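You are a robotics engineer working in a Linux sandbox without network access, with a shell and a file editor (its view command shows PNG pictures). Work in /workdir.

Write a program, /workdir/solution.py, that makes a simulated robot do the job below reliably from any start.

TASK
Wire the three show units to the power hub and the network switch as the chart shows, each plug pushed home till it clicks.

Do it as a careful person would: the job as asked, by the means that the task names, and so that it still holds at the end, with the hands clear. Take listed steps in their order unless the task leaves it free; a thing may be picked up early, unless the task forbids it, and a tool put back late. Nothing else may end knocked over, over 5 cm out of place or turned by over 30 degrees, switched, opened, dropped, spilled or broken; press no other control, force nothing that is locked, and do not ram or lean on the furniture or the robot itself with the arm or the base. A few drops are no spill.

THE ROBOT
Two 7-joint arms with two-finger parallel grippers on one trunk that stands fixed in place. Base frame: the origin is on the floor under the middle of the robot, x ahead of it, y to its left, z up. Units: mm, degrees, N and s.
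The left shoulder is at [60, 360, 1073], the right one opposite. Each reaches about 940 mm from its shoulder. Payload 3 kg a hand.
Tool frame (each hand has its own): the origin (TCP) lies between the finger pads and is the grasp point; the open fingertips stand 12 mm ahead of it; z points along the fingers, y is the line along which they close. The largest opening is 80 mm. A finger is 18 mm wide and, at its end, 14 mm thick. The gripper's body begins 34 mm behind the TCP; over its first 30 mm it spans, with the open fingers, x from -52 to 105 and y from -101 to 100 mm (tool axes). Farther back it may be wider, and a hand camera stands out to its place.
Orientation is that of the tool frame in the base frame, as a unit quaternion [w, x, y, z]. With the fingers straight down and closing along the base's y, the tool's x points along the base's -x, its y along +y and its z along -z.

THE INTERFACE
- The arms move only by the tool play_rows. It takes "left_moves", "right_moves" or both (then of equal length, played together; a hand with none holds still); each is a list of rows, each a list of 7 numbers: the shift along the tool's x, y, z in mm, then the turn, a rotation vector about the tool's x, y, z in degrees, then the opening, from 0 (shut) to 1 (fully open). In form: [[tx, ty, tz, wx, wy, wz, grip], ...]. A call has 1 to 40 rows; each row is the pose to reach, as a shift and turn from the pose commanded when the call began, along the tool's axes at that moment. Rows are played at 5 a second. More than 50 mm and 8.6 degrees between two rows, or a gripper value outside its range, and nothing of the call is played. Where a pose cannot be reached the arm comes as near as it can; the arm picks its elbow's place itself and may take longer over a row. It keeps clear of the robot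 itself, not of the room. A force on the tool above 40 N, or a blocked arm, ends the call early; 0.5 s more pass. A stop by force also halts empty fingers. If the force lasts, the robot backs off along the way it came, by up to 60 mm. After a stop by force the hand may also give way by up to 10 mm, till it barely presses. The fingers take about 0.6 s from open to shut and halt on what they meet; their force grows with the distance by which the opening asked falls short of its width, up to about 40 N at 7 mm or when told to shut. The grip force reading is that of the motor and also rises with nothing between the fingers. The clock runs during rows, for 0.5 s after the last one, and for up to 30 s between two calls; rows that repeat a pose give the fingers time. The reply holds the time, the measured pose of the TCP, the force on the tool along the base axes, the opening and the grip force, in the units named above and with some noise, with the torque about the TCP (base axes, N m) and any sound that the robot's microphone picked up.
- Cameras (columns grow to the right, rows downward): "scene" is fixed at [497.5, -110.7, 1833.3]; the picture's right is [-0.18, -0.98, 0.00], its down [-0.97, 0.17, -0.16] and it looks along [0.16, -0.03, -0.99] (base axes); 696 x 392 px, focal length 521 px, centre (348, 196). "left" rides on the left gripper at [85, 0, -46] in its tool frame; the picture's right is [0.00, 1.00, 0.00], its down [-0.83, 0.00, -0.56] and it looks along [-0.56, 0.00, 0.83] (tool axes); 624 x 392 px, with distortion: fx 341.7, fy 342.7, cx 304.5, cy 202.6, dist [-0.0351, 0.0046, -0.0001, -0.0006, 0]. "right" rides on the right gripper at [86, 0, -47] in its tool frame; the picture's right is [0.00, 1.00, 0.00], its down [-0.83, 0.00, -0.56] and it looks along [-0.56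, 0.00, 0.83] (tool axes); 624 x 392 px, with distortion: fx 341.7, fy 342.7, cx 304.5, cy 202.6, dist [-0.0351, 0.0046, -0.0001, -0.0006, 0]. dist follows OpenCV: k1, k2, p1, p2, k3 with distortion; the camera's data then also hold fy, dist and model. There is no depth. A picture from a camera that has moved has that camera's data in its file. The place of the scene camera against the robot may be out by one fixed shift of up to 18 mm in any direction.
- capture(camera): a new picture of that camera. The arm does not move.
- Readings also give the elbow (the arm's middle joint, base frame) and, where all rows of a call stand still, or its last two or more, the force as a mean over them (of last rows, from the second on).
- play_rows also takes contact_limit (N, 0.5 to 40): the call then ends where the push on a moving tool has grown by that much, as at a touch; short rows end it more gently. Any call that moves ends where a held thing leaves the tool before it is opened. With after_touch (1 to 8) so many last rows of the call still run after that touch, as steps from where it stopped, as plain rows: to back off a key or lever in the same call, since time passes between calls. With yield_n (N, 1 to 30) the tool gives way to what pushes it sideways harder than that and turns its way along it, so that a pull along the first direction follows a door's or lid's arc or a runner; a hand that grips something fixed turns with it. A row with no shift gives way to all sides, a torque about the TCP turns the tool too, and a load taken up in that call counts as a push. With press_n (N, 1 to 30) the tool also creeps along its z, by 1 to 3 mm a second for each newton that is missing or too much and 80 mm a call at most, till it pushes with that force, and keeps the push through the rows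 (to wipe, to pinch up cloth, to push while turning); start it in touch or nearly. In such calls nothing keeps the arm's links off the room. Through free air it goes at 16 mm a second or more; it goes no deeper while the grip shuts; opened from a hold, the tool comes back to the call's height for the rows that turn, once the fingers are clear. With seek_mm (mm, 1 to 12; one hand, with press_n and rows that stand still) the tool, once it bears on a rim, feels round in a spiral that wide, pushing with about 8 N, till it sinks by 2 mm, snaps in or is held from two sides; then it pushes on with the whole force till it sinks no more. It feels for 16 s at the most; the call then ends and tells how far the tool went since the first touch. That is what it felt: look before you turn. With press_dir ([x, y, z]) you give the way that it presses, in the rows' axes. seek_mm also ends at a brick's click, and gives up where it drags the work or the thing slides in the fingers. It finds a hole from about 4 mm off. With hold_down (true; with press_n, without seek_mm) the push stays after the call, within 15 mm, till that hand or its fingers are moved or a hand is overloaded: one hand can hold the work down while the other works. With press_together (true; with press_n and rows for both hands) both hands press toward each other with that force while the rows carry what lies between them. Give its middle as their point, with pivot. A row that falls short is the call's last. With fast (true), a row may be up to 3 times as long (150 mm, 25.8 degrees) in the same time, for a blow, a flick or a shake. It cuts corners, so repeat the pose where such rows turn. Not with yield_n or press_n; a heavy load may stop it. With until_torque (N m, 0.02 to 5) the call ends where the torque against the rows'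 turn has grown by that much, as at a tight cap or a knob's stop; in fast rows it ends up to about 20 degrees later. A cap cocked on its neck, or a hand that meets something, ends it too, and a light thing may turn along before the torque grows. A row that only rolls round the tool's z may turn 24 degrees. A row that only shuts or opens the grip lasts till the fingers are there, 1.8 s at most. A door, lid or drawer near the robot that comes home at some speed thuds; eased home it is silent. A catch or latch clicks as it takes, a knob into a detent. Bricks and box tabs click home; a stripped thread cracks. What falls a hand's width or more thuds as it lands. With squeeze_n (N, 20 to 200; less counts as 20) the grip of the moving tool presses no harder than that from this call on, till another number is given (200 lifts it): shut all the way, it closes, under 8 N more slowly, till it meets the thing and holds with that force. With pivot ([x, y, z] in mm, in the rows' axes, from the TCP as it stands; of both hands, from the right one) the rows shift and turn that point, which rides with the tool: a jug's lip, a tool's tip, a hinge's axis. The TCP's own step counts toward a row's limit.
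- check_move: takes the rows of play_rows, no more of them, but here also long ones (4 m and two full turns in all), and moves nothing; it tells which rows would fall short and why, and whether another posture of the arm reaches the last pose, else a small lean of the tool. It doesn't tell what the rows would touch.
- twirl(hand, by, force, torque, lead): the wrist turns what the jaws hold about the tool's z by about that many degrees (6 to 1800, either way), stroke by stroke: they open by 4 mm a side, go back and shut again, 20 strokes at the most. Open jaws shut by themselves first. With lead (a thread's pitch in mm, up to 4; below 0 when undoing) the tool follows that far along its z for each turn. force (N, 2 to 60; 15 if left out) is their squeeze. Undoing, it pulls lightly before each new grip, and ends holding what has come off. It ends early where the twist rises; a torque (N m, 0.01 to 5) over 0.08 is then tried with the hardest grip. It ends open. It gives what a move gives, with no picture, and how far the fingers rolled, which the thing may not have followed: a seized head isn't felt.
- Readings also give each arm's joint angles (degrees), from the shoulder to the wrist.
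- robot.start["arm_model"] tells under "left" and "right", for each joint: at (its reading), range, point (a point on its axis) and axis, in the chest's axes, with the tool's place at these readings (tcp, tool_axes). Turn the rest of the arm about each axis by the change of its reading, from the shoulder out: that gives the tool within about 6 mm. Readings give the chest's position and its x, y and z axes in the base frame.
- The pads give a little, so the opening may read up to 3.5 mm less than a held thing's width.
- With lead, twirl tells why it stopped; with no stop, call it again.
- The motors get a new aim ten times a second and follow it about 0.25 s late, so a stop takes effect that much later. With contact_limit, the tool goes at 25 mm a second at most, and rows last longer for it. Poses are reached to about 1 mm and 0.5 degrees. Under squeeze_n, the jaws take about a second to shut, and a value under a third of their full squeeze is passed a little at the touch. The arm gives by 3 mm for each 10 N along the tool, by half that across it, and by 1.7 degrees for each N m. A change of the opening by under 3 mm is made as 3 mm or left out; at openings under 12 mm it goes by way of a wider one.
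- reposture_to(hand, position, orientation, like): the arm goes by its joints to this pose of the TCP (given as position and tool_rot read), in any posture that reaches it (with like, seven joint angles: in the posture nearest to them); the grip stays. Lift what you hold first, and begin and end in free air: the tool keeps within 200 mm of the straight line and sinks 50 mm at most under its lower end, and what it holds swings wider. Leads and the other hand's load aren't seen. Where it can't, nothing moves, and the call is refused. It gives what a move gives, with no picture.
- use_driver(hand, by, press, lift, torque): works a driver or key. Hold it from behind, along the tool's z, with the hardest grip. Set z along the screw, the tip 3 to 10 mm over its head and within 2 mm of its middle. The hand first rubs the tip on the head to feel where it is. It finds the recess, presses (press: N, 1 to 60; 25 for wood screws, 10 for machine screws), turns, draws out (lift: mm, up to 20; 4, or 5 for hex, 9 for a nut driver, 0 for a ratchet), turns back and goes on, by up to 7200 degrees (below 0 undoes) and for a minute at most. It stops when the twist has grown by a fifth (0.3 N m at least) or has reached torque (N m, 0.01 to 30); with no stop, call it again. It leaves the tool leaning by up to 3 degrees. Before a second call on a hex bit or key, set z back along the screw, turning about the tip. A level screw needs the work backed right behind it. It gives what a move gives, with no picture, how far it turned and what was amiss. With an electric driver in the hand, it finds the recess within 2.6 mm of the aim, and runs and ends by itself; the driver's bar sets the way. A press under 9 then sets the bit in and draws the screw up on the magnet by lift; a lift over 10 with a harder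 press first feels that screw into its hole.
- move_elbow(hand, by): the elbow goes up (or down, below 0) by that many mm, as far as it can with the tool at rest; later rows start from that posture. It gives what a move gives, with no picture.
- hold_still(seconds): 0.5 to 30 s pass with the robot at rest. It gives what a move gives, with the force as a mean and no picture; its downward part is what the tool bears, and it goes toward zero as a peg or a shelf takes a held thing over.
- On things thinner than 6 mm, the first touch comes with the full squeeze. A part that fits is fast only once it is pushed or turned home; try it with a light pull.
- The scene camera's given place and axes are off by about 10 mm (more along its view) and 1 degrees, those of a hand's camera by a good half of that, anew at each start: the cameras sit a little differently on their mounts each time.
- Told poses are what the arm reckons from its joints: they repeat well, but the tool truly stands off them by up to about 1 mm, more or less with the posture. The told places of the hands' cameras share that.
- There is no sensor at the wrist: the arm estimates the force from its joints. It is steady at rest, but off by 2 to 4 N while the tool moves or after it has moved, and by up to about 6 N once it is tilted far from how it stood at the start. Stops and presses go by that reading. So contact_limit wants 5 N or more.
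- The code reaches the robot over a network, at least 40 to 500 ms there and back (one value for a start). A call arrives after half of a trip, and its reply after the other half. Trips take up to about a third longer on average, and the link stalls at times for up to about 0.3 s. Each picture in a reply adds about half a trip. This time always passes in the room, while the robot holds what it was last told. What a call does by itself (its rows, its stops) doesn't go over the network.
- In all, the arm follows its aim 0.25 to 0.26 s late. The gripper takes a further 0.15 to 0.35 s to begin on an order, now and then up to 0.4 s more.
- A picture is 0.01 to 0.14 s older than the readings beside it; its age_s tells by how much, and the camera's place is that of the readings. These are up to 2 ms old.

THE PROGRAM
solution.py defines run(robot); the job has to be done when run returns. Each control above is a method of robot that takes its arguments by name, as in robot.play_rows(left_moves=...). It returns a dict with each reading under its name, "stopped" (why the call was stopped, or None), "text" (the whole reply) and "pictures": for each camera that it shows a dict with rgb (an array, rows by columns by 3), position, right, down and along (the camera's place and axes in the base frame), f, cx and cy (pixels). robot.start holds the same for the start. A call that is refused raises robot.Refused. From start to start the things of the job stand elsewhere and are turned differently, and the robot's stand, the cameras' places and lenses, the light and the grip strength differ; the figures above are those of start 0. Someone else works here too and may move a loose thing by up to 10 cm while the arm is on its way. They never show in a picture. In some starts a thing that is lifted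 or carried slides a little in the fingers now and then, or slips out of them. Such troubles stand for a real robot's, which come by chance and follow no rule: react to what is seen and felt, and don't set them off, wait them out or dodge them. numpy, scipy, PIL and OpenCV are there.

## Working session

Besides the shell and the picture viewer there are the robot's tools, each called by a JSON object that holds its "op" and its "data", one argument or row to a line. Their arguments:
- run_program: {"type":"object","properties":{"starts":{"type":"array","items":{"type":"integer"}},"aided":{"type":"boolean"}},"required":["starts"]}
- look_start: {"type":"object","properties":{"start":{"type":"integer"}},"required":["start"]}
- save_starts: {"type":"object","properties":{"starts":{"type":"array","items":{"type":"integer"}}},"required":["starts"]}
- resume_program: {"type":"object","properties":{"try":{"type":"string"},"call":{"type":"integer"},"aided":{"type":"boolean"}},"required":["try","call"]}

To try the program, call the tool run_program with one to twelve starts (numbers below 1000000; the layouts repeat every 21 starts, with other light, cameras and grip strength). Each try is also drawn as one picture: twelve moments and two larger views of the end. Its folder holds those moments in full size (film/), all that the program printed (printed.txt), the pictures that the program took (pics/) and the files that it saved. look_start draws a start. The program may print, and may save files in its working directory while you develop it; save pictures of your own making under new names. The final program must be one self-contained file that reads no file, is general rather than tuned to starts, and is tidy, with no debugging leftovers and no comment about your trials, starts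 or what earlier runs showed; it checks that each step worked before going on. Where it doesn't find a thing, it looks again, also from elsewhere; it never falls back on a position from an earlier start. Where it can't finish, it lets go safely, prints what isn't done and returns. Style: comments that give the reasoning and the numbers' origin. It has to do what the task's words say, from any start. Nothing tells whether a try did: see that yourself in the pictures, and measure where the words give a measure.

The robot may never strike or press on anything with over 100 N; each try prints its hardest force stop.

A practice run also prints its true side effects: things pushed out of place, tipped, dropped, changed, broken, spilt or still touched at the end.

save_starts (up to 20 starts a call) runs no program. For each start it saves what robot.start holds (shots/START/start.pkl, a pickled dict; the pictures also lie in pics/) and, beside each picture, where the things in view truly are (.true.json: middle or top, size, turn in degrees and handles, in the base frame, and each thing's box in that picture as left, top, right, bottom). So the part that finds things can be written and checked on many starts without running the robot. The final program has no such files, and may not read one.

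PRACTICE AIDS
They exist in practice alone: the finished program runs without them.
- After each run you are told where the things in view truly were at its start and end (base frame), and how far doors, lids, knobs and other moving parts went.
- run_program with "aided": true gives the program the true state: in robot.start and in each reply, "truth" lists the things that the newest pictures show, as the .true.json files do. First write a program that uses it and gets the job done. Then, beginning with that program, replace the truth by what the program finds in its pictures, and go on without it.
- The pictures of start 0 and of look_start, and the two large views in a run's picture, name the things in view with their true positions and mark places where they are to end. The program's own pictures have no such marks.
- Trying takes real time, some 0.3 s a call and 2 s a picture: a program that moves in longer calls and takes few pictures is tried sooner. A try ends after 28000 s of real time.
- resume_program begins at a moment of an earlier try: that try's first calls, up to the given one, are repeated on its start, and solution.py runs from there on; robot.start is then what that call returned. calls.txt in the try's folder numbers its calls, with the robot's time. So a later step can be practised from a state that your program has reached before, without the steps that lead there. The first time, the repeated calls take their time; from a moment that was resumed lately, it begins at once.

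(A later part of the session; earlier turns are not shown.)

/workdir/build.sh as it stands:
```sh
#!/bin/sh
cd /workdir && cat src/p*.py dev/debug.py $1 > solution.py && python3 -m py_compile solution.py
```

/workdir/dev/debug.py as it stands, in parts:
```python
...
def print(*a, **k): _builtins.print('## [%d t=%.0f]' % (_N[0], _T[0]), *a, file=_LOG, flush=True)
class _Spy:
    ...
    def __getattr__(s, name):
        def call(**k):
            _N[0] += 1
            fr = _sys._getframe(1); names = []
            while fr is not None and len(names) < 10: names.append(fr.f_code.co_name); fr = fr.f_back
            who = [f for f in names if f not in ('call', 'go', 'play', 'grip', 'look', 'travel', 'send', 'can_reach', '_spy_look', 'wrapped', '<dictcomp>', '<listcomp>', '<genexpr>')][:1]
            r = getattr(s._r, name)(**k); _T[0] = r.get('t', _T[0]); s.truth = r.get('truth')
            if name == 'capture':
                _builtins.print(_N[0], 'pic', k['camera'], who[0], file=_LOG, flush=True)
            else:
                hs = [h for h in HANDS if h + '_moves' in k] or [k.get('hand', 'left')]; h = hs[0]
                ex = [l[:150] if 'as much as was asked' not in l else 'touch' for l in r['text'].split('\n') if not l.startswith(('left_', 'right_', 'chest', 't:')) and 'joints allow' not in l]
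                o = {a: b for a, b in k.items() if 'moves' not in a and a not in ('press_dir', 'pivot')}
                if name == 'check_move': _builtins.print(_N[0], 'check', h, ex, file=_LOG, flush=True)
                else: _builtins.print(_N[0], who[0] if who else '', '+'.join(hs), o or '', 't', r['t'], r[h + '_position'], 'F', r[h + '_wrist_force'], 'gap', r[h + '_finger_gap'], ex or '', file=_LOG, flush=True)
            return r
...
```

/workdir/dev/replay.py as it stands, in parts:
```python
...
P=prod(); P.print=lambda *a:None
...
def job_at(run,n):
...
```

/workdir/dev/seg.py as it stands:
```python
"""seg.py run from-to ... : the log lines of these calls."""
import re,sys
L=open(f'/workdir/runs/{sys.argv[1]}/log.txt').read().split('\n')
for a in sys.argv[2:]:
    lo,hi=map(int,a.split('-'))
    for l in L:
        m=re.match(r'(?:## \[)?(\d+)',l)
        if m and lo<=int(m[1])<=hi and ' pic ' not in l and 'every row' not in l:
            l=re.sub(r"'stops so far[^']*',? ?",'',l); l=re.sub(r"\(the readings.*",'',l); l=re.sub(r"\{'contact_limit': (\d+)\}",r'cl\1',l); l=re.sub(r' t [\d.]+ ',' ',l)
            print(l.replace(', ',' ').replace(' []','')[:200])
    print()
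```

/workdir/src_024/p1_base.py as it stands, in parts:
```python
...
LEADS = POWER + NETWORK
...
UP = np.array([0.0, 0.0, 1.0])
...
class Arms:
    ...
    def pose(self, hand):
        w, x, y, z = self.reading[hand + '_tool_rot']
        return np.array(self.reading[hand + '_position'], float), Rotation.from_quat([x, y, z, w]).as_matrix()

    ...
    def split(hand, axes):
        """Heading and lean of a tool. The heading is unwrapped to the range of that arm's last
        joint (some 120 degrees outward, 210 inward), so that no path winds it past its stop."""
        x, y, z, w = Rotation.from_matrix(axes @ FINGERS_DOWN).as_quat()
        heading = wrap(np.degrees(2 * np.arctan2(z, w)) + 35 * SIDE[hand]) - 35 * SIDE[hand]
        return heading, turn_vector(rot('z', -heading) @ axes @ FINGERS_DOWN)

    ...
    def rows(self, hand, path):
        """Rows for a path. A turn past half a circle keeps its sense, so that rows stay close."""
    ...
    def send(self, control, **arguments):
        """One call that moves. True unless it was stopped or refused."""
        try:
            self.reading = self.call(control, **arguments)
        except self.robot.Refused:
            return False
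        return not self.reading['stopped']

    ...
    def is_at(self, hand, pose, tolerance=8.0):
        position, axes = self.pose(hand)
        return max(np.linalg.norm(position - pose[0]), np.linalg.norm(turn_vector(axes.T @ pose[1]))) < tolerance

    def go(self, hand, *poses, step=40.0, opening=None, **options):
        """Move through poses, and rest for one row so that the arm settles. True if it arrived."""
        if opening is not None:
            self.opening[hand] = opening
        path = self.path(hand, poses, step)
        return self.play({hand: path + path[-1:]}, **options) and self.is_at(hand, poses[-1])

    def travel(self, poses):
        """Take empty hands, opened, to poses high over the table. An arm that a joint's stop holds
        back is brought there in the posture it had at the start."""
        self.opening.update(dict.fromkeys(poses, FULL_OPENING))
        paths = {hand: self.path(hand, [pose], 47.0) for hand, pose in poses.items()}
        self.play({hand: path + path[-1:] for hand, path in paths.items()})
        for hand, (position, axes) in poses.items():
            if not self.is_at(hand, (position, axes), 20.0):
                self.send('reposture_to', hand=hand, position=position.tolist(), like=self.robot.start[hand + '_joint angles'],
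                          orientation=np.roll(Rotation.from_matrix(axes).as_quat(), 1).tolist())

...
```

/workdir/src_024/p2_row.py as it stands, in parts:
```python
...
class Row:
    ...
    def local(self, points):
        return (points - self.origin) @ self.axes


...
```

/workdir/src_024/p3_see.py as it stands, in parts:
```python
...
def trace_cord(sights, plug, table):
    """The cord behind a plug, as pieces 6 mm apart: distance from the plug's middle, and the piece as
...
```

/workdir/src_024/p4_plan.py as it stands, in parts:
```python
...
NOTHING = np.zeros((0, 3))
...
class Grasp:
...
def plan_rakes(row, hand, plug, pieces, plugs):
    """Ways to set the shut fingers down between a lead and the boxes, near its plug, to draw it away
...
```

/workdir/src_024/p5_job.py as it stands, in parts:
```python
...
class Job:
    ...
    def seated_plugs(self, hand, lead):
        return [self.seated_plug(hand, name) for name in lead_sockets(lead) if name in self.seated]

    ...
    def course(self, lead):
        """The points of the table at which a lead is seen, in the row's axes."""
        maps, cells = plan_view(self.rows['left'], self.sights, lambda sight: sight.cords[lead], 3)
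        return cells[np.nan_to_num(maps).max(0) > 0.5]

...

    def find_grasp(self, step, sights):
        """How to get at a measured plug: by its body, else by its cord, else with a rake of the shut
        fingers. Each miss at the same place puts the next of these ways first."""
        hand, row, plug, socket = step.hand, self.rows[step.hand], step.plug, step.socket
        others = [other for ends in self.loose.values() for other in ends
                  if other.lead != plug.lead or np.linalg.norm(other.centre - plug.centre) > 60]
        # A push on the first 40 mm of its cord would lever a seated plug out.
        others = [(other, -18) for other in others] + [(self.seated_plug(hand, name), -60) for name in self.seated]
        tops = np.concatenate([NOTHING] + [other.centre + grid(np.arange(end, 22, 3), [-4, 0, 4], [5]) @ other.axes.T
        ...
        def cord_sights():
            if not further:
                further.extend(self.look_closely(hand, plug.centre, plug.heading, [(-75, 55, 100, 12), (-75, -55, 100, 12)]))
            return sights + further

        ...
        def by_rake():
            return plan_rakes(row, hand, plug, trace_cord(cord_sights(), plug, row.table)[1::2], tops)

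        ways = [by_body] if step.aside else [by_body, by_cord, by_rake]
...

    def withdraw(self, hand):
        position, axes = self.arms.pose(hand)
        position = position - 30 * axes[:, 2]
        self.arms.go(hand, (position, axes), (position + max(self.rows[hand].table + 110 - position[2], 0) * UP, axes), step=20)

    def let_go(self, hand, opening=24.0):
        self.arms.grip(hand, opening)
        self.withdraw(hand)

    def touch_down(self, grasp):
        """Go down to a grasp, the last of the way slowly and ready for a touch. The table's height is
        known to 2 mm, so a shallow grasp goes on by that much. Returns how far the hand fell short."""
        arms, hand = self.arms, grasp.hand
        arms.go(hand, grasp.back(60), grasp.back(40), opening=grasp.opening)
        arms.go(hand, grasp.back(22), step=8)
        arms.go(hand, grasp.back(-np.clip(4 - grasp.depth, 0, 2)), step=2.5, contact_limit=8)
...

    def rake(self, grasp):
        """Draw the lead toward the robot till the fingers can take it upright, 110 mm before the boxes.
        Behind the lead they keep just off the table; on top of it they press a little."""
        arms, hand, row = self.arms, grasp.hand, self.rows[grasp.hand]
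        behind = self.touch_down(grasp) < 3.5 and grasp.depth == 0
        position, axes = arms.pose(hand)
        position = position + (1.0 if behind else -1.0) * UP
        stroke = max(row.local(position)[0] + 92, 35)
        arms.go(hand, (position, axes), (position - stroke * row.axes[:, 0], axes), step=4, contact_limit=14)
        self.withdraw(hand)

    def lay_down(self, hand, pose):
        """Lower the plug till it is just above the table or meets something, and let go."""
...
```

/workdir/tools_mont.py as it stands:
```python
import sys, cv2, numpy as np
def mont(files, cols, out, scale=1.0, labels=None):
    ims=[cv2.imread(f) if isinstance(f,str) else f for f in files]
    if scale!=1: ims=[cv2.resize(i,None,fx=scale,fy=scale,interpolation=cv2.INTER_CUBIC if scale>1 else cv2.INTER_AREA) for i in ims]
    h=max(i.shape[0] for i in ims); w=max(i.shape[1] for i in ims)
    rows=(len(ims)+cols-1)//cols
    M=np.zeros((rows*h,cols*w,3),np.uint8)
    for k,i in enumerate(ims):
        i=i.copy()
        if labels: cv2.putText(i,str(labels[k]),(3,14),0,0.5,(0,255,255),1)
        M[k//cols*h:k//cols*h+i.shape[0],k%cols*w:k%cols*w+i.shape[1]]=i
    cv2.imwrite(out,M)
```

View /workdir/v/a.png

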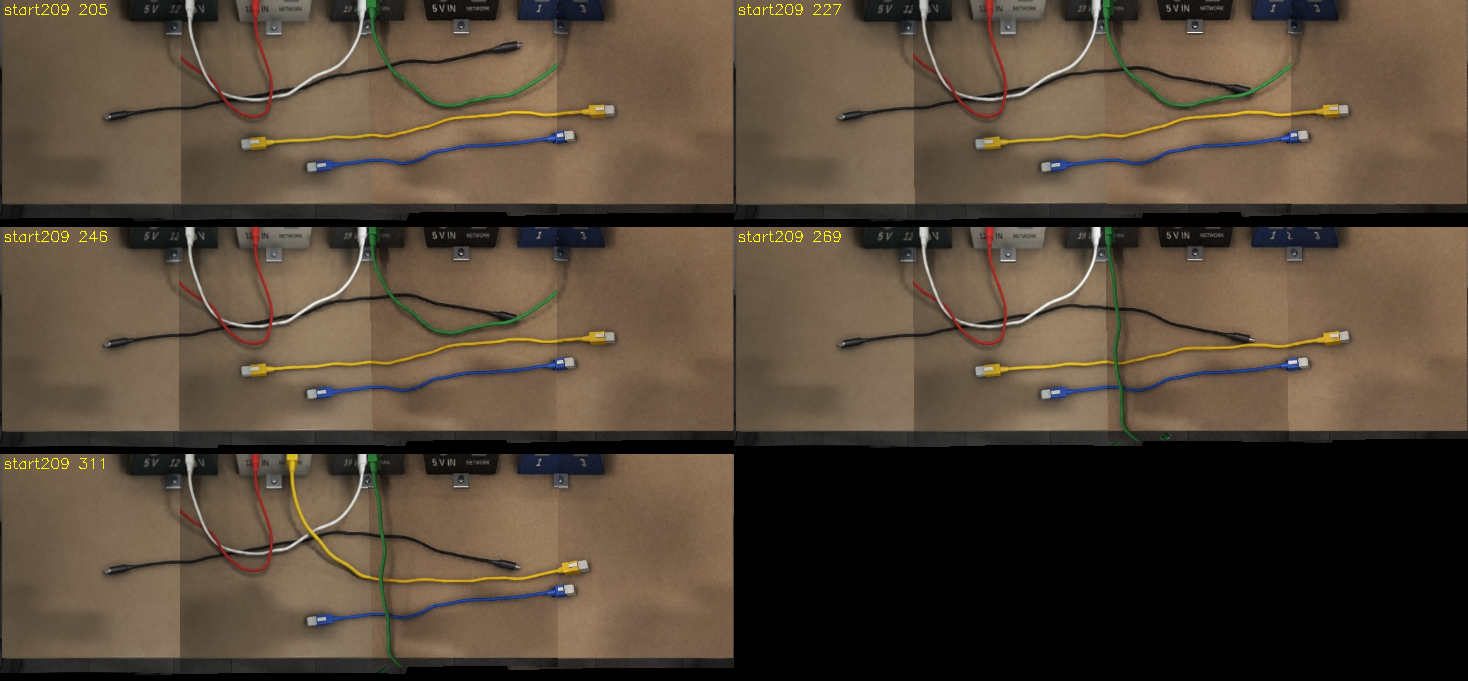

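```bash
cd /workdir; cat src/p3_see.py
```

```text
# ------------------------------------------------------------------------------ seeing the leads
# Tints as log(red / green), log(blue / green), less those of the table in the same picture, so
# that a camera's colour cast drops out. White, black and metal share the tint of grey.
TINTS = {'red': (0.96, 0.15), 'yellow': (0.0, -1.15), 'green': (-0.93, -0.35), 'blue': (-0.62, 0.9),
         'grey': (-0.17, 0.23)}
OWN, PALE, METAL = range(3)


def block(xs, half_width, zs):
    return grid(xs, [-half_width, half_width], zs)


def barrel(xs, radii):
    angles = np.arange(12) * np.pi / 6
    return np.array([[x, r * np.cos(a), r * np.sin(a)] for x, r in zip(xs, radii) for a in angles])


# A plug's convex parts about its middle (x toward the tip, z toward the clip), and their looks.
POWER_PARTS = [(barrel([-22, -12], [2.5, 3.5]), OWN), (barrel([-12, 13], [5.1, 5.1]), OWN),
               (barrel([13, 21.5], [2.75, 2.75]), METAL)]
NETWORK_PARTS = [(barrel([-23.5, -12.5], [3.0, 4.25]), OWN), (block([-12.5, 10.5], 7, [-5.75, 5.75]), OWN),
                 (block([10.5, 23.5], 5.85, [-4, 4]), PALE), (block([-2.5, 10.5], 2.5, [5.75, 7.05]), PALE)]


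@dataclass
class Plug:
    lead: str
    centre: np.ndarray
    heading: float
    tilt: float = 0.0
    roll: float = 0.0
    match: float = 0.0

    @property
    def axes(self):
        return attitude(self.heading, self.tilt, self.roll)

    @property
    def quarters(self):
        """Quarter turns about its axis away from clip up."""
        return round(self.roll / 90)

    @property
    def parts(self):
        return POWER_PARTS if self.lead in POWER else NETWORK_PARTS

    @property
    def tip(self):
        return self.parts[2][0][:, 0].max()


def solids(margin=0.0):
    """Low and high corners of the boxes and their screw tabs, in the row's axes."""
    boxes = [([start, y - half, -50], [end, y + half, top]) for y, half, start, end, top in BOXES]
    tabs = [([-TAB_LENGTH, y - TAB_HALF_WIDTH, -50], [0, y + TAB_HALF_WIDTH, TAB_HEIGHT]) for y, *_ in BOXES[:5]]
    return np.array(boxes + tabs, float) + np.array([-margin, margin])[:, None]


def fill(canvas, pixels, value):
    hull = cv2.convexHull(np.round(pixels * 16).astype(np.int32))
    cv2.fillConvexPoly(canvas, hull, value, cv2.LINE_AA, 4)


def ramp(values, low, high):
    return np.clip((values - low) / (high - low), 0, 1)


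class Sight:
    """What each pixel of a view shows: ink[colour] from 0 to 1, cords[colour] (the same, for following
    a cord from afar), bare (the table top), and hidden (boxes, fingers and all beyond the table, where a
    colour proves little)."""

    def __init__(self, view, row, table):
        self.view = view
        self.hidden = self.mask(row, table)
        image = np.log(cv2.GaussianBlur(view.rgb.astype(np.float32), (0, 0), 0.8) + 6)
        tint, light = image[..., ::2] - image[..., 1:2], image.mean(-1)
        tint -= np.median(tint[~self.hidden], axis=0) if not self.hidden.all() else 0
        # The arm's shadow tints and dims the table unevenly, so it is also levelled locally.
        self.bare = ramp(np.linalg.norm(cv2.GaussianBlur(tint, (0, 0), 1.2), axis=-1), 0.16, 0.08)
        weight = (self.bare * ~self.hidden + 1e-4).astype(np.float32)
        total = cv2.GaussianBlur(weight, (0, 0), 14)
        light -= cv2.GaussianBlur(light * weight, (0, 0), 14) / total
        tint -= cv2.GaussianBlur(tint * (weight[..., None] - 1e-4), (0, 0), 14) / total[..., None]

        def likeness(colour, low, high, tolerance):
            pure = np.array(TINTS[colour], np.float32)
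            share = tint @ pure / (pure @ pure)
            off = np.linalg.norm(tint - np.clip(share, 0, 1.4)[..., None] * pure, axis=-1)
            return ramp(share, low, high) * ramp(off, 1.5 * tolerance, tolerance)

        self.ink = {colour: likeness(colour, 0.35, 0.65, 0.3) for colour in TINTS if colour != 'grey'}
        self.ink['blue'] *= ~self.switch
        # From afar the black cord is too thin to keep its tint, but no shadow is as dark a line.
        dark_line = ramp(cv2.morphologyEx(image.max(-1), cv2.MORPH_BLACKHAT, np.ones((11, 11))), 0.45, 0.65)
        dark_line *= ramp(np.max(list(self.ink.values()), axis=0), 0.5, 0.1)
        # In a blurred edge the lighter side sets the tint, hence the lower bar for black. The
        # blurred edge of a blue lead is grey, too, and is left out.
        plain = (1 - cv2.dilate(self.ink['blue'], np.ones((5, 5)))) * ~self.hidden
        self.ink['white'] = likeness('grey', 0.4, 0.8, 0.13) * ramp(light, -0.2, 0.05) * ~self.hidden
        self.ink['black'] = likeness('grey', 0.15, 0.5, 0.13) * ramp(light, -0.1, -0.35) * plain
        self.metal = likeness('grey', 0.3, 0.7, 0.13) * ~self.hidden
        self.cords = {lead: np.maximum(ink, dark_line * (lead == 'black')) * ~self.hidden for lead, ink in self.ink.items()}

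    def evidence(self, lead):
        """Per pixel, from -1 to 1, how well it suits each of a plug's three looks. Another lead
        counts neither way, since it may lie across the plug."""
        own = self.ink[lead]
        pale = np.maximum(self.ink['white'], 0.5 * self.metal)
        other = np.max([ink for colour, ink in self.ink.items() if colour not in (lead, 'white')], axis=0)
        other = np.maximum(other, self.hidden * 0.8) * (1 - own)
        return np.stack([2 * own + np.maximum(other, 0.6 * pale * (1 - own)),
                         2 * pale + other * (1 - pale), 2 * self.metal + other * (1 - self.metal)], -1) - 1

    def mask(self, row, table):
        view = self.view

        def silhouette(corners, origin, axes):
            points = origin + grid(*np.linspace(*corners, 9).T) @ axes.T
            pixels = view.project(points[(points - view.origin) @ view.axes[:, 2] > 8])
            canvas = np.zeros(view.rgb.shape[:2], np.uint8)
            if len(pixels):
                fill(canvas, pixels, 255)
            return canvas > 127

        boxes = [silhouette(np.maximum(corners, [-99, -999, 0]), row.origin, row.axes) for corners in solids(1.5)]
        fingers = [silhouette([[-12, side * (view.gap / 2 - 2), -35], [12, side * (view.gap / 2 + 24), 14]], *view.tool)
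                   for side in (1, -1)]
        self.switch = boxes[4]
        return np.any(boxes + fingers, axis=0) | ~silhouette(table, row.origin, row.axes)


class PlugFit:
    """Compares a drawing of a plug with the sights of one place."""

    def __init__(self, sights, lead, place):
        self.lead, self.sights = lead, [sight for sight in sights if sight.view.shows(place)]
        self.evidence = [sight.evidence(lead).astype(np.float32) for sight in self.sights]
        # Square millimetres per pixel, so that near and far views count alike.
        self.areas = [((place - s.view.origin) @ s.view.axes[:, 2] / s.view.shot['f']) ** 2 for s in self.sights]

    def score(self, plug, swell=0.0):
        """The evidence within the plug's outline, and the size of that outline. Blur and shade
        make a plug look thicker or thinner; swell (mm) takes that up, or the pose would."""
        axes, parts = plug.axes, plug.parts
        corners = np.concatenate([part for part, _ in parts])
        corners = corners * (1 + swell / np.maximum(np.hypot(corners[:, 1:2], corners[:, 2:]), 2) * [0.15, 1, 1])
        corners = plug.centre + corners @ axes.T
        ends = np.cumsum([0] + [len(part) for part, _ in parts])
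        total, size = 0.0, 1e-9
        for sight, evidence, area in zip(self.sights, self.evidence, self.areas):
            pixels = sight.view.project(corners)
            low = np.maximum(pixels.min(0) - 1, 0).astype(int)
            high = np.minimum(pixels.max(0) + 3, evidence.shape[1::-1]).astype(int)
            if np.any(high <= low):
                continue
            eye = (sight.view.origin - plug.centre) @ axes
            order = sorted(range(3), key=lambda i: -abs(parts[i][0][:, 0].mean() - eye[0]))     # far to near
            if len(parts) > 3:
                order = order + [3] if eye[2] > 5.75 else [3] + order
            canvas = np.zeros((high[1] - low[1], high[0] - low[0], 3), np.uint8)
            for i in order:
                fill(canvas, pixels[ends[i]:ends[i + 1]] - low, [255 * (parts[i][1] == look) for look in range(3)])
            total += area * np.vdot(canvas, evidence[low[1]:high[1], low[0]:high[0]]) / 255
            size += area * sum(cv2.sumElems(canvas)) / 255
        return total, size

    def refine(self, plug, steps, evaluations):
        """Climb from plug; steps are the first trials along x, y, z, heading, tilt, roll (0: fixed)."""
        start, free = np.array([*plug.centre, plug.heading, plug.tilt, plug.roll, -0.4]), np.flatnonzero(steps)

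        def pose(x):
            values = start.copy()
            values[free] += x * np.array(steps)[free]
            return Plug(self.lead, values[:3], *values[3:6]), np.clip(values[6], -1.2, 0.6)

        simplex = np.vstack([np.zeros(len(free)), np.eye(len(free))])
        best, swell = pose(minimize(lambda x: -self.score(*pose(x))[0], simplex[0], method='Nelder-Mead',
                                    options=dict(initial_simplex=simplex, maxfev=evaluations, xatol=0.03, fatol=0.3)).x)
        total, size = self.score(best, swell)
        best.heading, best.roll, best.match = wrap(best.heading), wrap(best.roll), total / size
        return total, best


def measure_plug(sights, guess, row, seated, least_match):
    """The full pose of the loose plug near guess, or None. A plug on top of others stands higher than
    guessed, so the fit also starts from the best point of a coarse search through space."""
    fit = PlugFit(sights, guess.lead, guess.centre)
    if len(fit.sights) < 2:
        return None
    places = guess.centre + grid(np.arange(-24, 25, 3), np.arange(-24, 25, 3), np.arange(-3, 31, 3))
    for other in seated:
        places = places[np.linalg.norm(places - other.centre, axis=1) > 20]
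    probes = grid([-9, -4, 1, 6], [-3.5, 3.5], [0]) @ attitude(guess.heading).T
    votes = sum(sight.view.sample(np.ascontiguousarray(evidence[..., OWN]), places[:, None] + probes).mean(1)
                for sight, evidence in zip(fit.sights, fit.evidence))
    best = places[np.argmax(votes - 0.004 * np.linalg.norm(places - guess.centre, axis=1))]
    starts, network = [best] + [guess.centre] * int(np.linalg.norm(best - guess.centre) > 7), guess.lead in NETWORK
    trials = [fit.refine(Plug(guess.lead, start, guess.heading, guess.tilt, roll), [2, 2, 2, 8, 8, 15 * network], 120)
              for start in starts for roll in ((0, 90, 180, -90) if network else (0,))]
    plug = max(trials, key=lambda trial: trial[0])[1]
    for _ in range(2):
        _, plug = fit.refine(plug, [1, 1, 1, 3, 3, 6 * network, 0.3], 250)
    # Cords that cross can look like a plug, but one that would stick in the table.
    lowest = plug.centre[2] - plug.tip * abs(plug.axes[2, 0]) - row.table
    apart = all(np.linalg.norm(plug.centre - other.centre) > 12 for other in seated)
    return plug if plug.match > least_match and lowest > -3 and apart else None


def is_there(sights, plug):
    """Whether all sights show something along a seated plug's axis, and of its colour; its cord may bend
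    it a little. Shade takes up to half the ink from a white or black plug, so merely hiding the table
    counts as well."""
    line = grid(np.arange(-40, -5, 2), [-1, 0, 1], [0])
    probes = np.array([plug.centre + 12 * plug.axes[:, 0] + line @ attitude(plug.heading + aside, up).T
                       for aside, up in product(range(-20, 21, 5), (-10, -5, 0, 5, 10))])
    shares = []
    for sight in sights:
        clear = sight.view.sample((~sight.hidden).astype(np.float32), probes) > 0.99
        if clear.sum(1).min() > 9:
            likeness = sight.view.sample((sight.ink[plug.lead] + 1 - sight.bare) / 2, probes)
            shares.append((likeness * clear).sum(1) / clear.sum(1))
    return bool(shares) and np.min(shares, axis=0).max() > 0.45


def plan_view(row, sights, layer, height):
    """layer(sight) seen from above, on a level plane at 2 mm a cell; NaN where no sight shows it.
    Returns one map for each sight, and the cells in the row's axes."""
    xs, ys = np.arange(-340, 101, 2), np.arange(-640, 641, 2)
    cells = grid(xs, ys, [height]).reshape(len(xs), len(ys), 3)
    points = row.world(cells)
    return np.array([np.where(s.view.shows(points), s.view.sample(layer(s).astype(np.float32), points), np.nan)
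                     for s in sights]), cells


def measure_table(views, row):
    """Low and high corner of the table top in the row's axes: where its colour ends."""
    before_row = np.array([[-180, -380, 0], [0, 380, 0]], float)
    maps, cells = plan_view(row, [Sight(view, row, before_row) for view in views], lambda s: s.bare, 0)
    bare, x, y = np.nan_to_num(maps).max(0), cells[:, 0, 0], cells[0, :, 1]
    beyond_x = x[(np.median(bare[:, abs(y) < 380], axis=1) < 0.3) & (x < -180)]
    beyond_y = y[(np.median(bare[(x > -180) & (x < -30)], axis=0) < 0.3) & (abs(y) > 380)]
    return np.array([[beyond_x.max(initial=x[0]) + 5, beyond_y[beyond_y < 0].max(initial=y[0]) + 5, 0],
                     [150, beyond_y[beyond_y > 0].min(initial=y[-1]) - 5, 0]])


def spot_plugs(sights, row, lead, seated, decoys):
    """Plugs of a lead that lie on the table, best first. A plug is the thickest part of its lead;
    each thick spot is tried against the plug's outline. Seated plugs are passed over, and a find
    at one of the decoy places counts for less."""
    found = []
    maps, cells = plan_view(row, sights, lambda s: s.ink[lead], 6)
    for sight, ink in zip(sights, maps):
        thickness = cv2.GaussianBlur(np.nan_to_num(ink), (0, 0), 2.0)
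        for _ in range(5):
            _, peak, _, (column, line) = cv2.minMaxLoc(thickness)
            if peak < 0.35:
                break
            cv2.circle(thickness, (column, line), 14, 0, -1)
            plug = fit_flat(sight, lead, row.world(cells[line, column]))
            if plug and all(np.linalg.norm(np.subtract(*sight.view.project(np.array([plug.centre, other.centre])))) > 25
                            for other in seated):
                plug.match -= 0.3 * sum(np.linalg.norm(plug.centre - place) < 18 for place in decoys)
                found.append(plug)
    plugs = []
    for plug in sorted(found, key=lambda plug: -plug.match):
        twin = any(np.linalg.norm(plug.centre - other.centre) < 30 + 40 * (abs(wrap(plug.heading - other.heading)) < 45)
                   for other in plugs)
        if plug.match > 0 and not twin:
            plugs.append(plug)
    return plugs


def fit_flat(sight, lead, place):
    """The best plug lying flat near place, from a single sight; None unless it is seen whole."""
    fit = PlugFit([sight], lead, place)
    if not fit.sights:
        return None
    heading = max(range(0, 360, 15), key=lambda h: fit.score(Plug(lead, place, h), -0.4)[0])
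    trials = [fit.refine(Plug(lead, place, heading + half), [3, 3, 0, 8], 45)[1] for half in (0, 180)]
    for plug in trials:                                            # the cord leaves at the back only
        fan = np.array([grid([30, 36, 42], [0], [0]) @ attitude(plug.heading + a).T for a in range(-20, 21, 4)])
        ahead, behind = (sight.view.sample(sight.ink[lead], plug.centre + k * fan).max(0).mean() for k in (1, -1))
        plug.match += 0.4 * (behind - ahead - 1)
    plug = max(trials, key=lambda plug: plug.match)
    return plug if sight.view.shows(plug.centre + grid([-32, 26], [0], [0]) @ plug.axes.T).all() else None


def crossing_leads(sight, lead):
    """The leads that lie across a lead: each of them fills a break in its colour. The pieces are joined
    by the shortest bridges, of up to 80 pixels: a shallow crossing, or the length of a plug. They are
    thinned first, which drops the pale edges of other leads and makes a bridge start mid-cord."""
    mask = cv2.erode((sight.cords[lead] > 0.5).astype(np.uint8), np.ones((3, 3)))
    count, labels, stats, _ = cv2.connectedComponentsWithStats(mask)
    pieces = [np.argwhere(labels == label) for label in range(1, count) if stats[label, 2:4].max() > 26]
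    bridges = []
    for i, j in combinations(range(len(pieces)), 2):
        gaps, nearest = cKDTree(pieces[j]).query(pieces[i])
        bridges.append((gaps.min(), i, j, np.linspace(pieces[i][gaps.argmin()], pieces[j][nearest[gaps.argmin()]], 15)))
    found, groups = set(), np.arange(len(pieces))
    for gap, i, j, line in sorted(bridges, key=lambda bridge: bridge[0]):
        if gap < 80 and groups[i] != groups[j]:
            groups[groups == groups[j]] = groups[i]
            pixels = tuple(line[2:-2].round().astype(int).T)
            # A network plug's tip passes for white, and shade for black, so these two count less.
            share, colour = max((sight.cords[colour][pixels].mean() * (0.6 if colour in ('white', 'black') else 1), colour)
                                for colour in LEADS if colour != lead)
            if share > 0.13 and np.mean(sight.bare[pixels] * (1 - sight.cords['black'][pixels])) < 0.3:
                found.add(colour)
    return found


def agreement(sights, colour, points):
    """How far all sights that show a point find a colour there; 0 where fewer than two show it."""
    inks, shown = [], 0
    for sight in sights:
        clear = sight.view.sample((~sight.hidden).astype(np.float32), points)
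        inks.append(np.maximum(sight.view.sample(sight.ink[colour], points), 1 - clear))
        shown = shown + clear
    return np.min(inks, axis=0) * (shown > 1.5)


def trace_cord(sights, plug, table):
    """The cord behind a plug, as pieces 6 mm apart: distance from the plug's middle, and the piece as
    a plug-like pose. Each piece takes the direction that best suits the next 18 mm."""
    evidence = [np.ascontiguousarray(sight.evidence(plug.lead)[..., OWN], np.float32) for sight in sights]
    bends = grid(np.arange(-20, 21, 2.5), np.arange(-15, 16, 5))
    point, heading, tilt, pieces = plug.centre - 22 * plug.axes[:, 0], plug.heading, plug.tilt, []
    for distance in range(28, 130, 6):
        ways = np.array([attitude(heading + aside, tilt + up)[:, 0] for aside, up in bends])
        probes = point - ways[:, None] * np.arange(3, 19, 3)[:, None]
        probes[..., 2] = np.maximum(probes[..., 2], table + 1.5)
        votes = sum(sight.view.sample(each, probes).mean(1) for sight, each in zip(sights, evidence))
        best = np.argmax(votes - 0.01 * abs(bends).sum(1) - 0.01 * abs(tilt + bends[:, 1]))
        if votes[best] < 0.3:
            break
        point, heading, tilt = probes[best, 1], heading + bends[best, 0], tilt + bends[best, 1]
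        pieces.append((distance, Plug(plug.lead, point, heading, 0.0, plug.roll)))
    return pieces


def other_cords(sights, plug, behind):
    """Points along the middle of other leads' cords round a plug, to behind mm behind it. A point of
    space holds a cord where all sights agree; the middle of each upright run of them is taken."""
    heights = np.arange(-10.0, 33.0, 1.5)
    floor = grid(np.arange(-behind, 37, 2), np.arange(-behind / 2 - 10, behind / 2 + 11, 1.5), [0]) @ attitude(plug.heading).T
    points = plug.centre + floor[:, None] + heights[:, None] * UP
    along, aside, _ = np.moveaxis((points - plug.centre) @ plug.axes, -1, 0)
    # The plug's own tip looks white in the light and black in the shade; a clip looks white.
    own = (along < plug.tip + 6) & (abs(aside) < (5 if plug.lead in POWER else 9))
    pale_from = {'white': 8 if plug.lead in POWER else -6, 'black': 8}
    cords = []
    for colour in set(LEADS) - {plug.lead}:
        filled = agreement(sights, colour, points) * ~(own & (along > pale_from.get(colour, np.inf)))
        weight = filled.sum(1)
        cords.append((plug.centre + floor + np.outer(filled @ heights / np.maximum(weight, 1e-6), UP))[weight > 1.5])
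    return np.concatenate(cords)
```

```bash
cd /workdir; cat dev/t32.py; cat dev/data.py; cat dev/plans.py; python3 dev/seg.py 024_start209 229-272 | cut -c1-200
```

```text
"""Old and new best lay-down spots drawn on the plan."""
from replay import *
import importlib.util, subprocess
from tools_mont import mont
ims=[];lab=[]
for a in sys.argv[1:]:
    run,n=a.split(':'); J,st=job_at(run,int(n)); row=J.rows[st.hand]
    L=open(f'/workdir/runs/{run}/log.txt').read(); seg=L[L.index(f'## [{n} '):]; seg=seg[:seg.index('] step',30)]
    m=re.search(r'measured \w+\[(.*?)\] h(\S+) t(\S+) r(\S+)',seg); plug=P.Plug(st.plug.lead,np.array(m[1].split(),float),*map(float,m.groups()[1:]))
    old=np.array(re.findall(r'(?:lay_down|turn_over) .*? t [\d.]+ \[(.*?)\] F',seg)[-1 if 'lay_down' in seg else 0].split(','),float)
    far=[e[2] for e in J.ends_of(plug.lead) if e[1]==st.socket][0]
    step=P.Step(0,st.hand,plug,st.socket,far,False,'ASIDE' in seg.split('\n')[0])
    hold=P.hold_of(plug,plug.centre+[0,0,8],P.tool_axes(plug.heading,10)); spots=J.clear_spots(step,hold)
    O=[s.view for s in J.sights[:4]]; k=1.5
    xs=np.arange(10,-280,-k); ys=np.arange(550,-550,-k); cells=P.grid(xs,ys,[3]).reshape(len(xs),len(ys),3); pts=row.world(cells)
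    best=np.argmin([np.where(v.shows(pts),np.linalg.norm(pts-v.origin,axis=-1),1e5) for v in O],axis=0)
    im=np.choose(best[...,None],[v.sample(v.rgb,pts) for v in O])[...,::-1].copy()
    px=lambda w:(int((550-row.local(w)[1])/k),int((10-row.local(w)[0])/k))
    cv2.circle(im,px(plug.centre),14,(255,255,255),1); cv2.circle(im,px(old),6,(255,0,255),2)
    c,(p,ax)=spots[0]; cv2.arrowedLine(im,px(p+25*ax[:,0]),px(p-25*ax[:,0]),(255,255,0),2)
    ims.append(im); lab.append(a[4:]+' c%.1f'%c+' A'*step.aside)
mont(ims,2,'/workdir/v/a.png',1,lab)
"""Load a run's views with the production classes."""
import pickle, glob, os, sys, numpy as np, cv2
from PIL import Image
def prod(parts=('p1_base','p2_row','p3_see','p4_plan','p5_job')):
    g = {'__name__': 'prod'}
    import types
    m = types.ModuleType('prod'); sys.modules['prod'] = m
    for p in parts:
        f = f'/workdir/src/{p}.py'
        if os.path.exists(f): exec(compile(open(f).read(), f, 'exec'), m.__dict__)
    return m
def load(P, run):
    d = pickle.load(open(f'/workdir/runs/{run}/log.pkl', 'rb'))
    pics = [f for f in sorted(glob.glob(f'/workdir/runs/{run}/pics/*.png'), key=lambda f: int(os.path.basename(f).split('_')[0])) if not os.path.basename(f).startswith('000')]
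    pics = pics[len(pics) - len(d["views"]):]
    views = []
    for v, f in zip(d['views'], pics):
        shot = dict(v['shot'], rgb=np.array(Image.open(f).convert('RGB')))
        w = P.View(shot, v['fix']); w.__dict__.update({k: v[k] for k in ('hand', 'tool', 'gap', 'who', 'truth', 'tag', 'n')}); w.file = f
        views.append(w)
    rows = {h: P.Row(*r) for h, r in d['rows'].items()}
    return views, rows, d.get('extra')
"""plans.py RUN : the plan view of each survey of a run (first four sights of each)."""
from replay import *
from tools_mont import mont
ims=[];lab=[]
for a in sys.argv[1:]:
    run,*rng=a.split(':'); lo,hi=map(int,rng[0].split('-')) if rng else (0,1e9)
    views,rows,_=load(P,run); row=rows['left']; G=[]; prev=None
    for v in views:
        if v.who in('<listcomp>','picture_table'):
            if prev is None or v.n-prev>2: G.append([])
            G[-1].append(v); prev=v.n
    for O in G:
        if not lo<=O[0].n<=hi: continue
        O=O[:4]; k=1.5
        xs=np.arange(30,-310,-k); ys=np.arange(550,-550,-k); cells=P.grid(xs,ys,[3]).reshape(len(xs),len(ys),3); pts=row.world(cells)
        best=np.argmin([np.where(v.shows(pts),np.linalg.norm(pts-v.origin,axis=-1),1e5) for v in O],axis=0)
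        ims.append(np.choose(best[...,None],[v.sample(v.rgb,pts) for v in O])[...,::-1].copy()); lab.append(f'{run[4:]} {O[0].n}')
mont(ims,2,'/workdir/v/a.png',1,lab)
229 picture_table left+right  [598.2 39.8 945.5] F [-0.9 0.8 0.2] gap 80.0 
## [231 t=468] step right black[694.2 -304.8 744.9] h-103 t0.0 r0 m0.39 -> miner power c1.0
232 park left  [597.9 326.4 946.3] F [-0.9 0.5 -1.1] gap 80.0 
233 look_closely right  [749.9 -313.3 844.9] F [-0.8 -1.2 -1.6] gap 79.6 
235 look_closely right  [642.0 -287.2 845.8] F [0.7 1.9 -1.2] gap 79.6 
237 look_closely right  [681.3 -358.4 829.6] F [-2.2 2.9 -0.9] gap 79.6 
## [238 t=483] measured black[693.4 -306.1 746.1] h-103 t2.4 r0 m0.54
## [239 t=483] grasp right [693.9 -309.9 755.8] h-104 p2 r-8 w10.2 q2.3 move c13.0
240 touch_down right  [699.6 -310.1 795.4] F [-1.2 -1.3 -1.0] gap 16.8 
241 touch_down right  [697.2 -309.4 777.2] F [-1.3 0.7 0.3] gap 16.8 
242 touch_down right cl8 [696.5 -309.5 774.3] F [-2.2 0.0 0.3] gap 16.8 ['touch']
243 let_go right  [696.5 -309.4 774.1] F [-2.2 1.5 2.1] gap 16.8 
244 withdraw right  [701.3 -309.6 850.0] F [-0.9 0.6 0.7] gap 16.8 
245 picture_table left+right  [597.0 325.6 945.8] F [-0.3 0.0 0.0] gap 80.0 
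248 picture_table left+right  [597.6 41.1 945.2] F [-0.2 0.0 -0.4] gap 80.0 
## [250 t=500] step right black[694.2 -306.2 744.9] h-103 t0.0 r0 m0.33 -> miner power c1.0
251 park left  [595.2 325.6 945.9] F [-0.1 1.0 -1.4] gap 80.0 
252 look_closely right  [749.1 -314.7 844.0] F [1.1 -1.4 -0.2] gap 80.0 
254 look_closely right  [641.9 -288.4 845.2] F [-0.4 -0.5 -0.8] gap 80.0 
256 look_closely right  [681.8 -360.0 830.6] F [-1.0 2.7 -0.1] gap 80.0 
## [257 t=514] measured black[693.1 -306.9 746.0] h-103 t1.0 r0 m0.57
258 look_closely right  [764.1 -246.3 845.1] F [0.5 -0.2 -1.5] gap 80.0 
260 look_closely right  [657.3 -222.0 845.9] F [0.7 -0.7 -0.8] gap 80.0 
## [262 t=519] grasp right [710.0 -303.0 755.7] h0 p15 r-0 w0.0 q0.0 rake c0.2
263 touch_down right  [699.6 -302.6 793.9] F [-0.1 1.4 1.0] gap 0.0 
264 touch_down right  [704.5 -303.0 777.6] F [0.7 1.1 0.5] gap 0.0 
265 touch_down right cl8 [710.0 -302.9 754.3] F [-1.3 0.3 0.5] gap 0.0 
266 rake right cl14 [676.2 -303.0 754.4] F [1.2 -0.3 0.4] gap 0.0 
267 withdraw right  [669.4 -303.9 848.5] F [7.9 -1.7 -7.3] gap 0.0 
268 picture_table left+right  [596.7 326.1 946.3] F [0.1 0.1 -2.5] gap 80.0 ['heard: pop']
271 picture_table left+right  [597.5 39.7 945.0] F [-0.3 -0.2 0.5] gap 80.0 
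```

```bash
cd /workdir; python3 - <<'E'
import glob,re,numpy as np
F=[]
for f in sorted(glob.glob('/workdir/runs/*/log.txt')):
    r=f.split('/')[-2]
    if r[:3] not in ('012','013','014','015','016','017','019','024'): continue
    L=[l for l in open(f).read().split('\n') if not l.startswith('##') and ' pic ' not in l and ' check ' not in l]
    for i,l in enumerate(L):
        m=re.match(r'(\d+) (\w+) .*F \[(.*?)\]',l)
        if not m: continue
        fo=np.array(m[3].split(','),float)
        if m[2]=='withdraw':
            F.append(np.linalg.norm(fo))
            if F[-1]>5.5: print('HOOK',r,m[1],fo,'after',L[i-1].split()[1],L[i-2].split()[1],'| next',re.findall(r'heard[^\']*',' '.join(L[i:i+3])))
        if 'pop' in l: print('POP ',r,m[1],m[2],'prev',L[i-1].split()[1],L[i-2].split()[1],fo)
print(len(F),np.percentile(F,[50,90,99,99.5]))
E
```

```text
POP  013_start0 251 pick prev pick touch_down [ 0.1  0.6 -0.7]
HOOK 013_start18 408 [ 8.8  4.6 -8.1] after let_go lay_down | next ['heard: pop']
POP  013_start18 409 picture_table prev withdraw let_go [ 0.2 -0.7 -0.8]
POP  013_start2 351 pick prev pick touch_down [ 0.4  0.4 -1.1]
POP  013_start7 368 lay_down prev pick pick [-3.1 -0.2 -0.7]
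POP  013_start9 154 touch_down prev touch_down touch_down [-3.5 -0.5  3.8]
POP  014_start6 202 draw_out prev pick pick [ 1.4 -0.9 -1.7]
POP  015_start106 272 lay_down prev pick pick [ 2.2  2.4 -0.2]
POP  015_start106 654 lay_down prev draw_out pick [0.5 0.6 2. ]
POP  015_start125 288 lay_down prev pick pick [-0.8 -2.5 -2.5]
POP  017_start154 305 lay_down prev pick pick [-0.9 -0.8  2.2]
HOOK 024_start193 367 [ 4.5  2.1 -4.5] after rake touch_down | next []
HOOK 024_start209 267 [ 7.9 -1.7 -7.3] after rake touch_down | next ['heard: pop']
POP  024_start209 268 picture_table prev withdraw rake [ 0.1  0.1 -2.5]
1468 [1.64316767 2.83301913 4.14961398 4.59990789]
```

```bash
cd /workdir; python3 - <<'E'
import re
def sub(f,a,b):
    s=open(f).read(); assert s.count(a)==1,(f,a,s.count(a)); open(f,'w').write(s.replace(a,b))
sub('src/p1_base.py','''        """Take empty hands, opened, to poses high over the table. An arm that a joint's stop holds
        back is brought there in the posture it had at the start."""''',
'''        """Take empty hands, opened, to poses over the table. With the upper arm upright, its first and
        third joints share an axis and can wind against each other up to their stops. An arm that is
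        wound, or held back, is therefore brought there in the posture it had at the start."""''')
sub('src/p1_base.py','''            if not self.is_at(hand, (position, axes), 20.0):
                self.send(''','''            wound = abs(self.reading[hand + '_joint angles'][2]) > 90
            if wound or not self.is_at(hand, (position, axes), 20.0):
                self.send(''')
sub('dev/debug.py',"""'gap', r[h + '_finger_gap'], ex or ''""","""'gap', r[h + '_finger_gap'], ex or '', *['J' + g[0] + ','.join('%.0f' % r[g + '_joint angles'][i] for i in (0, 1, 2, 4, 6)) for g in hs or [h]]""")
sub('src/p5_job.py','''    def withdraw(self, hand):
        position, axes = self.arms.pose(hand)
        position = position - 30 * axes[:, 2]
        self.arms.go(hand, (position, axes), (position + max(self.rows[hand].table + 110 - position[2], 0) * UP, axes), step=20)
''','''    def withdraw(self, hand):
        """Draw the fingers back and up. A free hand reads up to 4.5 N; more is a cord that has caught on a
        finger. The hand then goes down again and gives way to its pull, till the cord has dropped off."""
        arms, row = self.arms, self.rows[hand]
        low, axes = arms.pose(hand)
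        low = low - 30 * axes[:, 2]
        for _ in range(3):
            arms.go(hand, (low, axes), (low + max(row.table + 110 - low[2], 0) * UP, axes), step=20)
            pull = np.array(arms.reading[hand + '_wrist_force'])
            if np.linalg.norm(pull) < 5.5:
                return
            arms.go(hand, (low, axes), step=20)
            arms.go(hand, (low + 35 * pull * [1, 1, 0] / (np.linalg.norm(pull[:2]) + 1), axes), step=5, contact_limit=10)
            low = arms.pose(hand)[0]
''')
sub('src/p5_job.py','''    def rake(self, grasp):
        """Draw the lead toward the robot till the fingers can take it upright, 110 mm before the boxes.
        Behind the lead they keep just off the table; on top of it they press a little."""
        arms, hand, row = self.arms, grasp.hand, self.rows[grasp.hand]
        behind = self.touch_down(grasp) < 3.5 and grasp.depth == 0
        position, axes = arms.pose(hand)
        position = position + (1.0 if behind else -1.0) * UP
        stroke = max(row.local(position)[0] + 92, 35)
        arms.go(hand, (position, axes), (position - stroke * row.axes[:, 0], axes), step=4, contact_limit=14)
        self.withdraw(hand)
''','''    def rake(self, grasp):
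        """Draw the lead toward the robot. Behind the lead the fingers keep just off the table; on top of it
        they press a little. They go half way back before they rise, or a cord might ride up on them."""
        arms, hand, row = self.arms, grasp.hand, self.rows[grasp.hand]
        behind = self.touch_down(grasp) < 3.5 and grasp.depth == 0
        start, axes = arms.pose(hand)
        start = start + (1.0 if behind else -1.0) * UP
        arms.go(hand, (start, axes), (start - self.stroke(grasp) * row.axes[:, 0], axes), step=4, contact_limit=14)
        end = arms.pose(hand)[0] + 3 * UP
        arms.go(hand, (end, axes), ((start + end) / 2 + 2 * UP, axes), step=4, contact_limit=14)
        self.withdraw(hand)
''')
sub('src/p5_job.py','''    def find_grasp(self, step, sights):''','''    def stroke(self, rake):
        """How far a rake can draw a lead: till the fingers can take it upright, 110 mm before the boxes,
        but not near the table's edge, nor under a lead that is plugged in."""
        start = self.rows[rake.hand].local(rake.position)
        fixed = [self.course(lead) for lead in LEADS if lead != rake.plug.lead and self.seated_plugs('left', lead)]
        nearer, aside, _ = (start - np.concatenate([NOTHING] + fixed)).T
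        free = nearer[(nearer > 0) & (abs(aside) < 16)].min(initial=start[0] - self.table[0, 0] - 60)
        return min(max(start[0] + 92, 35), free - 35)

    def find_grasp(self, step, sights):''')
sub('src/p5_job.py','''            return plan_rakes(row, hand, plug, trace_cord(cord_sights(), plug, row.table)[1::2], tops)
''','''            rakes = plan_rakes(row, hand, plug, trace_cord(cord_sights(), plug, row.table)[1::2], tops)
            return [rake for rake in rakes if self.stroke(rake) > 15]
''')
E
cat dev/replay.py; cat > dev/t33.py <<'E'
"""Allowed stroke of each past rake."""
from replay import *
import glob
for f in sorted(glob.glob('/workdir/runs/*/log.txt')):
    run=f.split('/')[-2]
    if run[:3] not in ('015','016','017','019','024') or '191' in run: continue
    L=open(f).read().split('\n')
    for i,l in enumerate(L):
        if ' grasp ' in l and ' rake ' in l:
            s=[x for x in L[:i] if '] step' in x][-1]; n=int(re.match(r'## \[(\d+)',s)[1])
            J,st=job_at(run,n); pos=np.array(re.search(r'grasp \w+ \[(.*?)\]',l)[1].split(),float)
            g=P.Grasp(st.hand,st.plug,pos,None,0,0,0,False,0); x=J.rows[st.hand].local(pos)
            print(run,n,st.plug.lead,x.round(),'old %.0f new %.0f'%(max(x[0]+92,35),J.stroke(g)),flush=True)
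E
cd dev; python3 t33.py
```

```text
"""Rebuild a Job at one of a run's steps from its stored pictures."""
import sys,re; sys.path[:0]=['/workdir','/workdir/dev']
from data import *
np.set_printoptions(precision=1,suppress=True)
P=prod(); P.print=lambda *a:None
def _f(x): return '[' + ' '.join('%.1f' % v for v in x) + ']'
P.Plug.__repr__ = lambda p: '%s%s h%.0f t%.1f r%.0f m%.2f' % (p.lead, _f(p.centre), p.heading, p.tilt, p.roll, p.match)
def _lean(axes):
    h = P.Arms.split('left', axes)[0]; z = P.attitude(h).T @ axes[:, 2]; return 'h%.0f p%.0f r%.0f' % (P.wrap(h), np.degrees(np.arctan2(z[0], -z[2])), np.degrees(np.arcsin(z[1])))
P.Grasp.__repr__ = lambda g: '%s %s %s w%.1f q%.1f %s c%.1f' % (g.hand, _f(g.position), _lean(g.axes), g.width, g.depth, 'DIRECT' if g.direct else 'move' if g.width else 'rake', g.cost)
P.Step.__repr__ = lambda s: '%s %r -> %s%s c%.1f' % (s.hand, s.plug, s.socket, ' DRAG' * s.drag + ' ASIDE' * s.aside, s.cost)
_cache={}
def steps_of(run):
    out=[]; seated=set(); cur=None
    for l in open(f'/workdir/runs/{run}/log.txt'):
        m=re.match(r'## \[(\d+) t=\d+\] step (\w+) (\w+)\[(.*?)\] h(\S+) .*?-> (.*?)( DRAG)?( ASIDE)? c',l)
        if m:
            cur=dict(n=int(m[1]),hand=m[2],lead=m[3],centre=np.array(m[4].split(),float),heading=float(m[5]),socket=m[6],drag=bool(m[7]),seated=set(seated)); out.append(cur)
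        elif cur and (' press ' in l or 'push_home' in l) and 'heard: snap' in l: seated.add(cur['socket'])
        elif l.startswith('##') and 'unseated' in l: seated.discard(l.split('unseated ')[1].strip())
    return out
class FakeArms:
    def can_reach(s,*a): return True
def job_at(run,n):
    if run not in _cache: _cache.clear(); _cache[run]=load(P,run)
    views,rows,_=_cache[run]
    S=steps_of(run); st=next(s for s in S if s['n']>=n); n=st['n']; nxt=min([s['n'] for s in S if s['n']>n]+[1e9])
    J=P.Job.__new__(P.Job); arms=P.Arms; P.Arms=lambda r:FakeArms(); P.Job.__init__(J,None); P.Arms=arms
    J.rows=rows; J.seated=set(st['seated'])
    first=[v for v in views if v.who in('<listcomp>','picture_table')][:4]; J.table=P.measure_table(first,rows['left'])
    O=[]
    for v in reversed([v for v in views if v.n<=n]):
        if v.who not in('<listcomp>','picture_table'): break
        O.insert(0,v)
    batches=[O[i:i+4] for i in range(0,len(O),4)]
    def picture_table(k):
        b=batches.pop(0) if batches else []
        return [P.Sight(v,rows[v.hand],J.table) for v in b]
    J.picture_table=picture_table
    close=[v for v in views if n<v.n<nxt and v.who=='look_closely']
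    def look_closely(hand,centre,heading,stands):
        r=[P.Sight(v,rows[v.hand],J.table) for v in close[:len(stands)]]; del close[:len(stands)]; return r
    J.look_closely=look_closely; J.close=close
    J.survey(P.LOOKOUTS[:2])
    plug=P.Plug(st['lead'],st['centre'],st['heading'])
    return J,P.Step(0,st['hand'],plug,st['socket'],None,st['drag'])
def draw(sight,pts,col,im=None):
    im=sight.view.rgb[...,::-1].copy() if im is None else im
    for p in sight.view.project(np.asarray(pts).reshape(-1,3)): cv2.circle(im,(int(p[0]),int(p[1])),1,col,-1)
    return im
015_start106 517 blue [-129.  -92.   15.] old 35 new -34
015_start106 546 blue [-128.  -83.   15.] old 35 new -35
015_start111 188 yellow [ -25. -251.   15.] old 67 new -34
015_start114 313 blue [ 51. -91. 105.] old 143 new 100
015_start118 303 yellow [ -22. -315.   15.] old 70 new -33
015_start120 184 red [-42. 129.  15.] old 50 new -29
015_start120 207 red [-67. 133.  15.] old 35 new -20
015_start122 43 yellow [ -28. -160.   15.] old 64 new 64
015_start125 164 black [ -30. -201.   15.] old 62 new 33
016_start105 165 white [-24. 320.  15.] old 68 new -33
016_start109 146 green [-48. -30.  15.] old 44 new 44
016_start113 158 white [-146.  313.   15.] old 35 new 32
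016_start123 206 green [-36. -34.  15.] old 56 new -33
016_start146 163 black [ -29. -203.   15.] old 63 new 32
016_start146 185 black [ -64. -204.   15.] old 35 new -5
017_start151 152 green [-48. -30.  15.] old 44 new 44
017_start151 361 yellow [-129. -228.   15.] old 35 new -34
017_start151 455 black [-110. -198.   15.] old 35 new -35
017_start153 279 yellow [ -38. -259.   15.] old 54 new -23
017_start167 240 black [ -29. -203.   15.] old 63 new -26
019_start160 235 yellow [ -41. -258.   15.] old 51 new -28
019_start164 43 yellow [ -28. -161.   15.] old 64 new 64
019_start172 162 green [-49. -31.  15.] old 43 new 43
024_start193 145 green [-48. -30.  15.] old 44 new 44
024_start193 350 black [ -82. -203.   15.] old 35 new -29
024_start195 233 yellow [ -34. -259.   15.] old 58 new -33
024_start198 197 red [-28.  76.  15.] old 64 new -33
024_start209 209 black [ -30. -204.   15.] old 62 new -29
024_start209 250 black [ -90. -203.   15.] old 35 new -27
```

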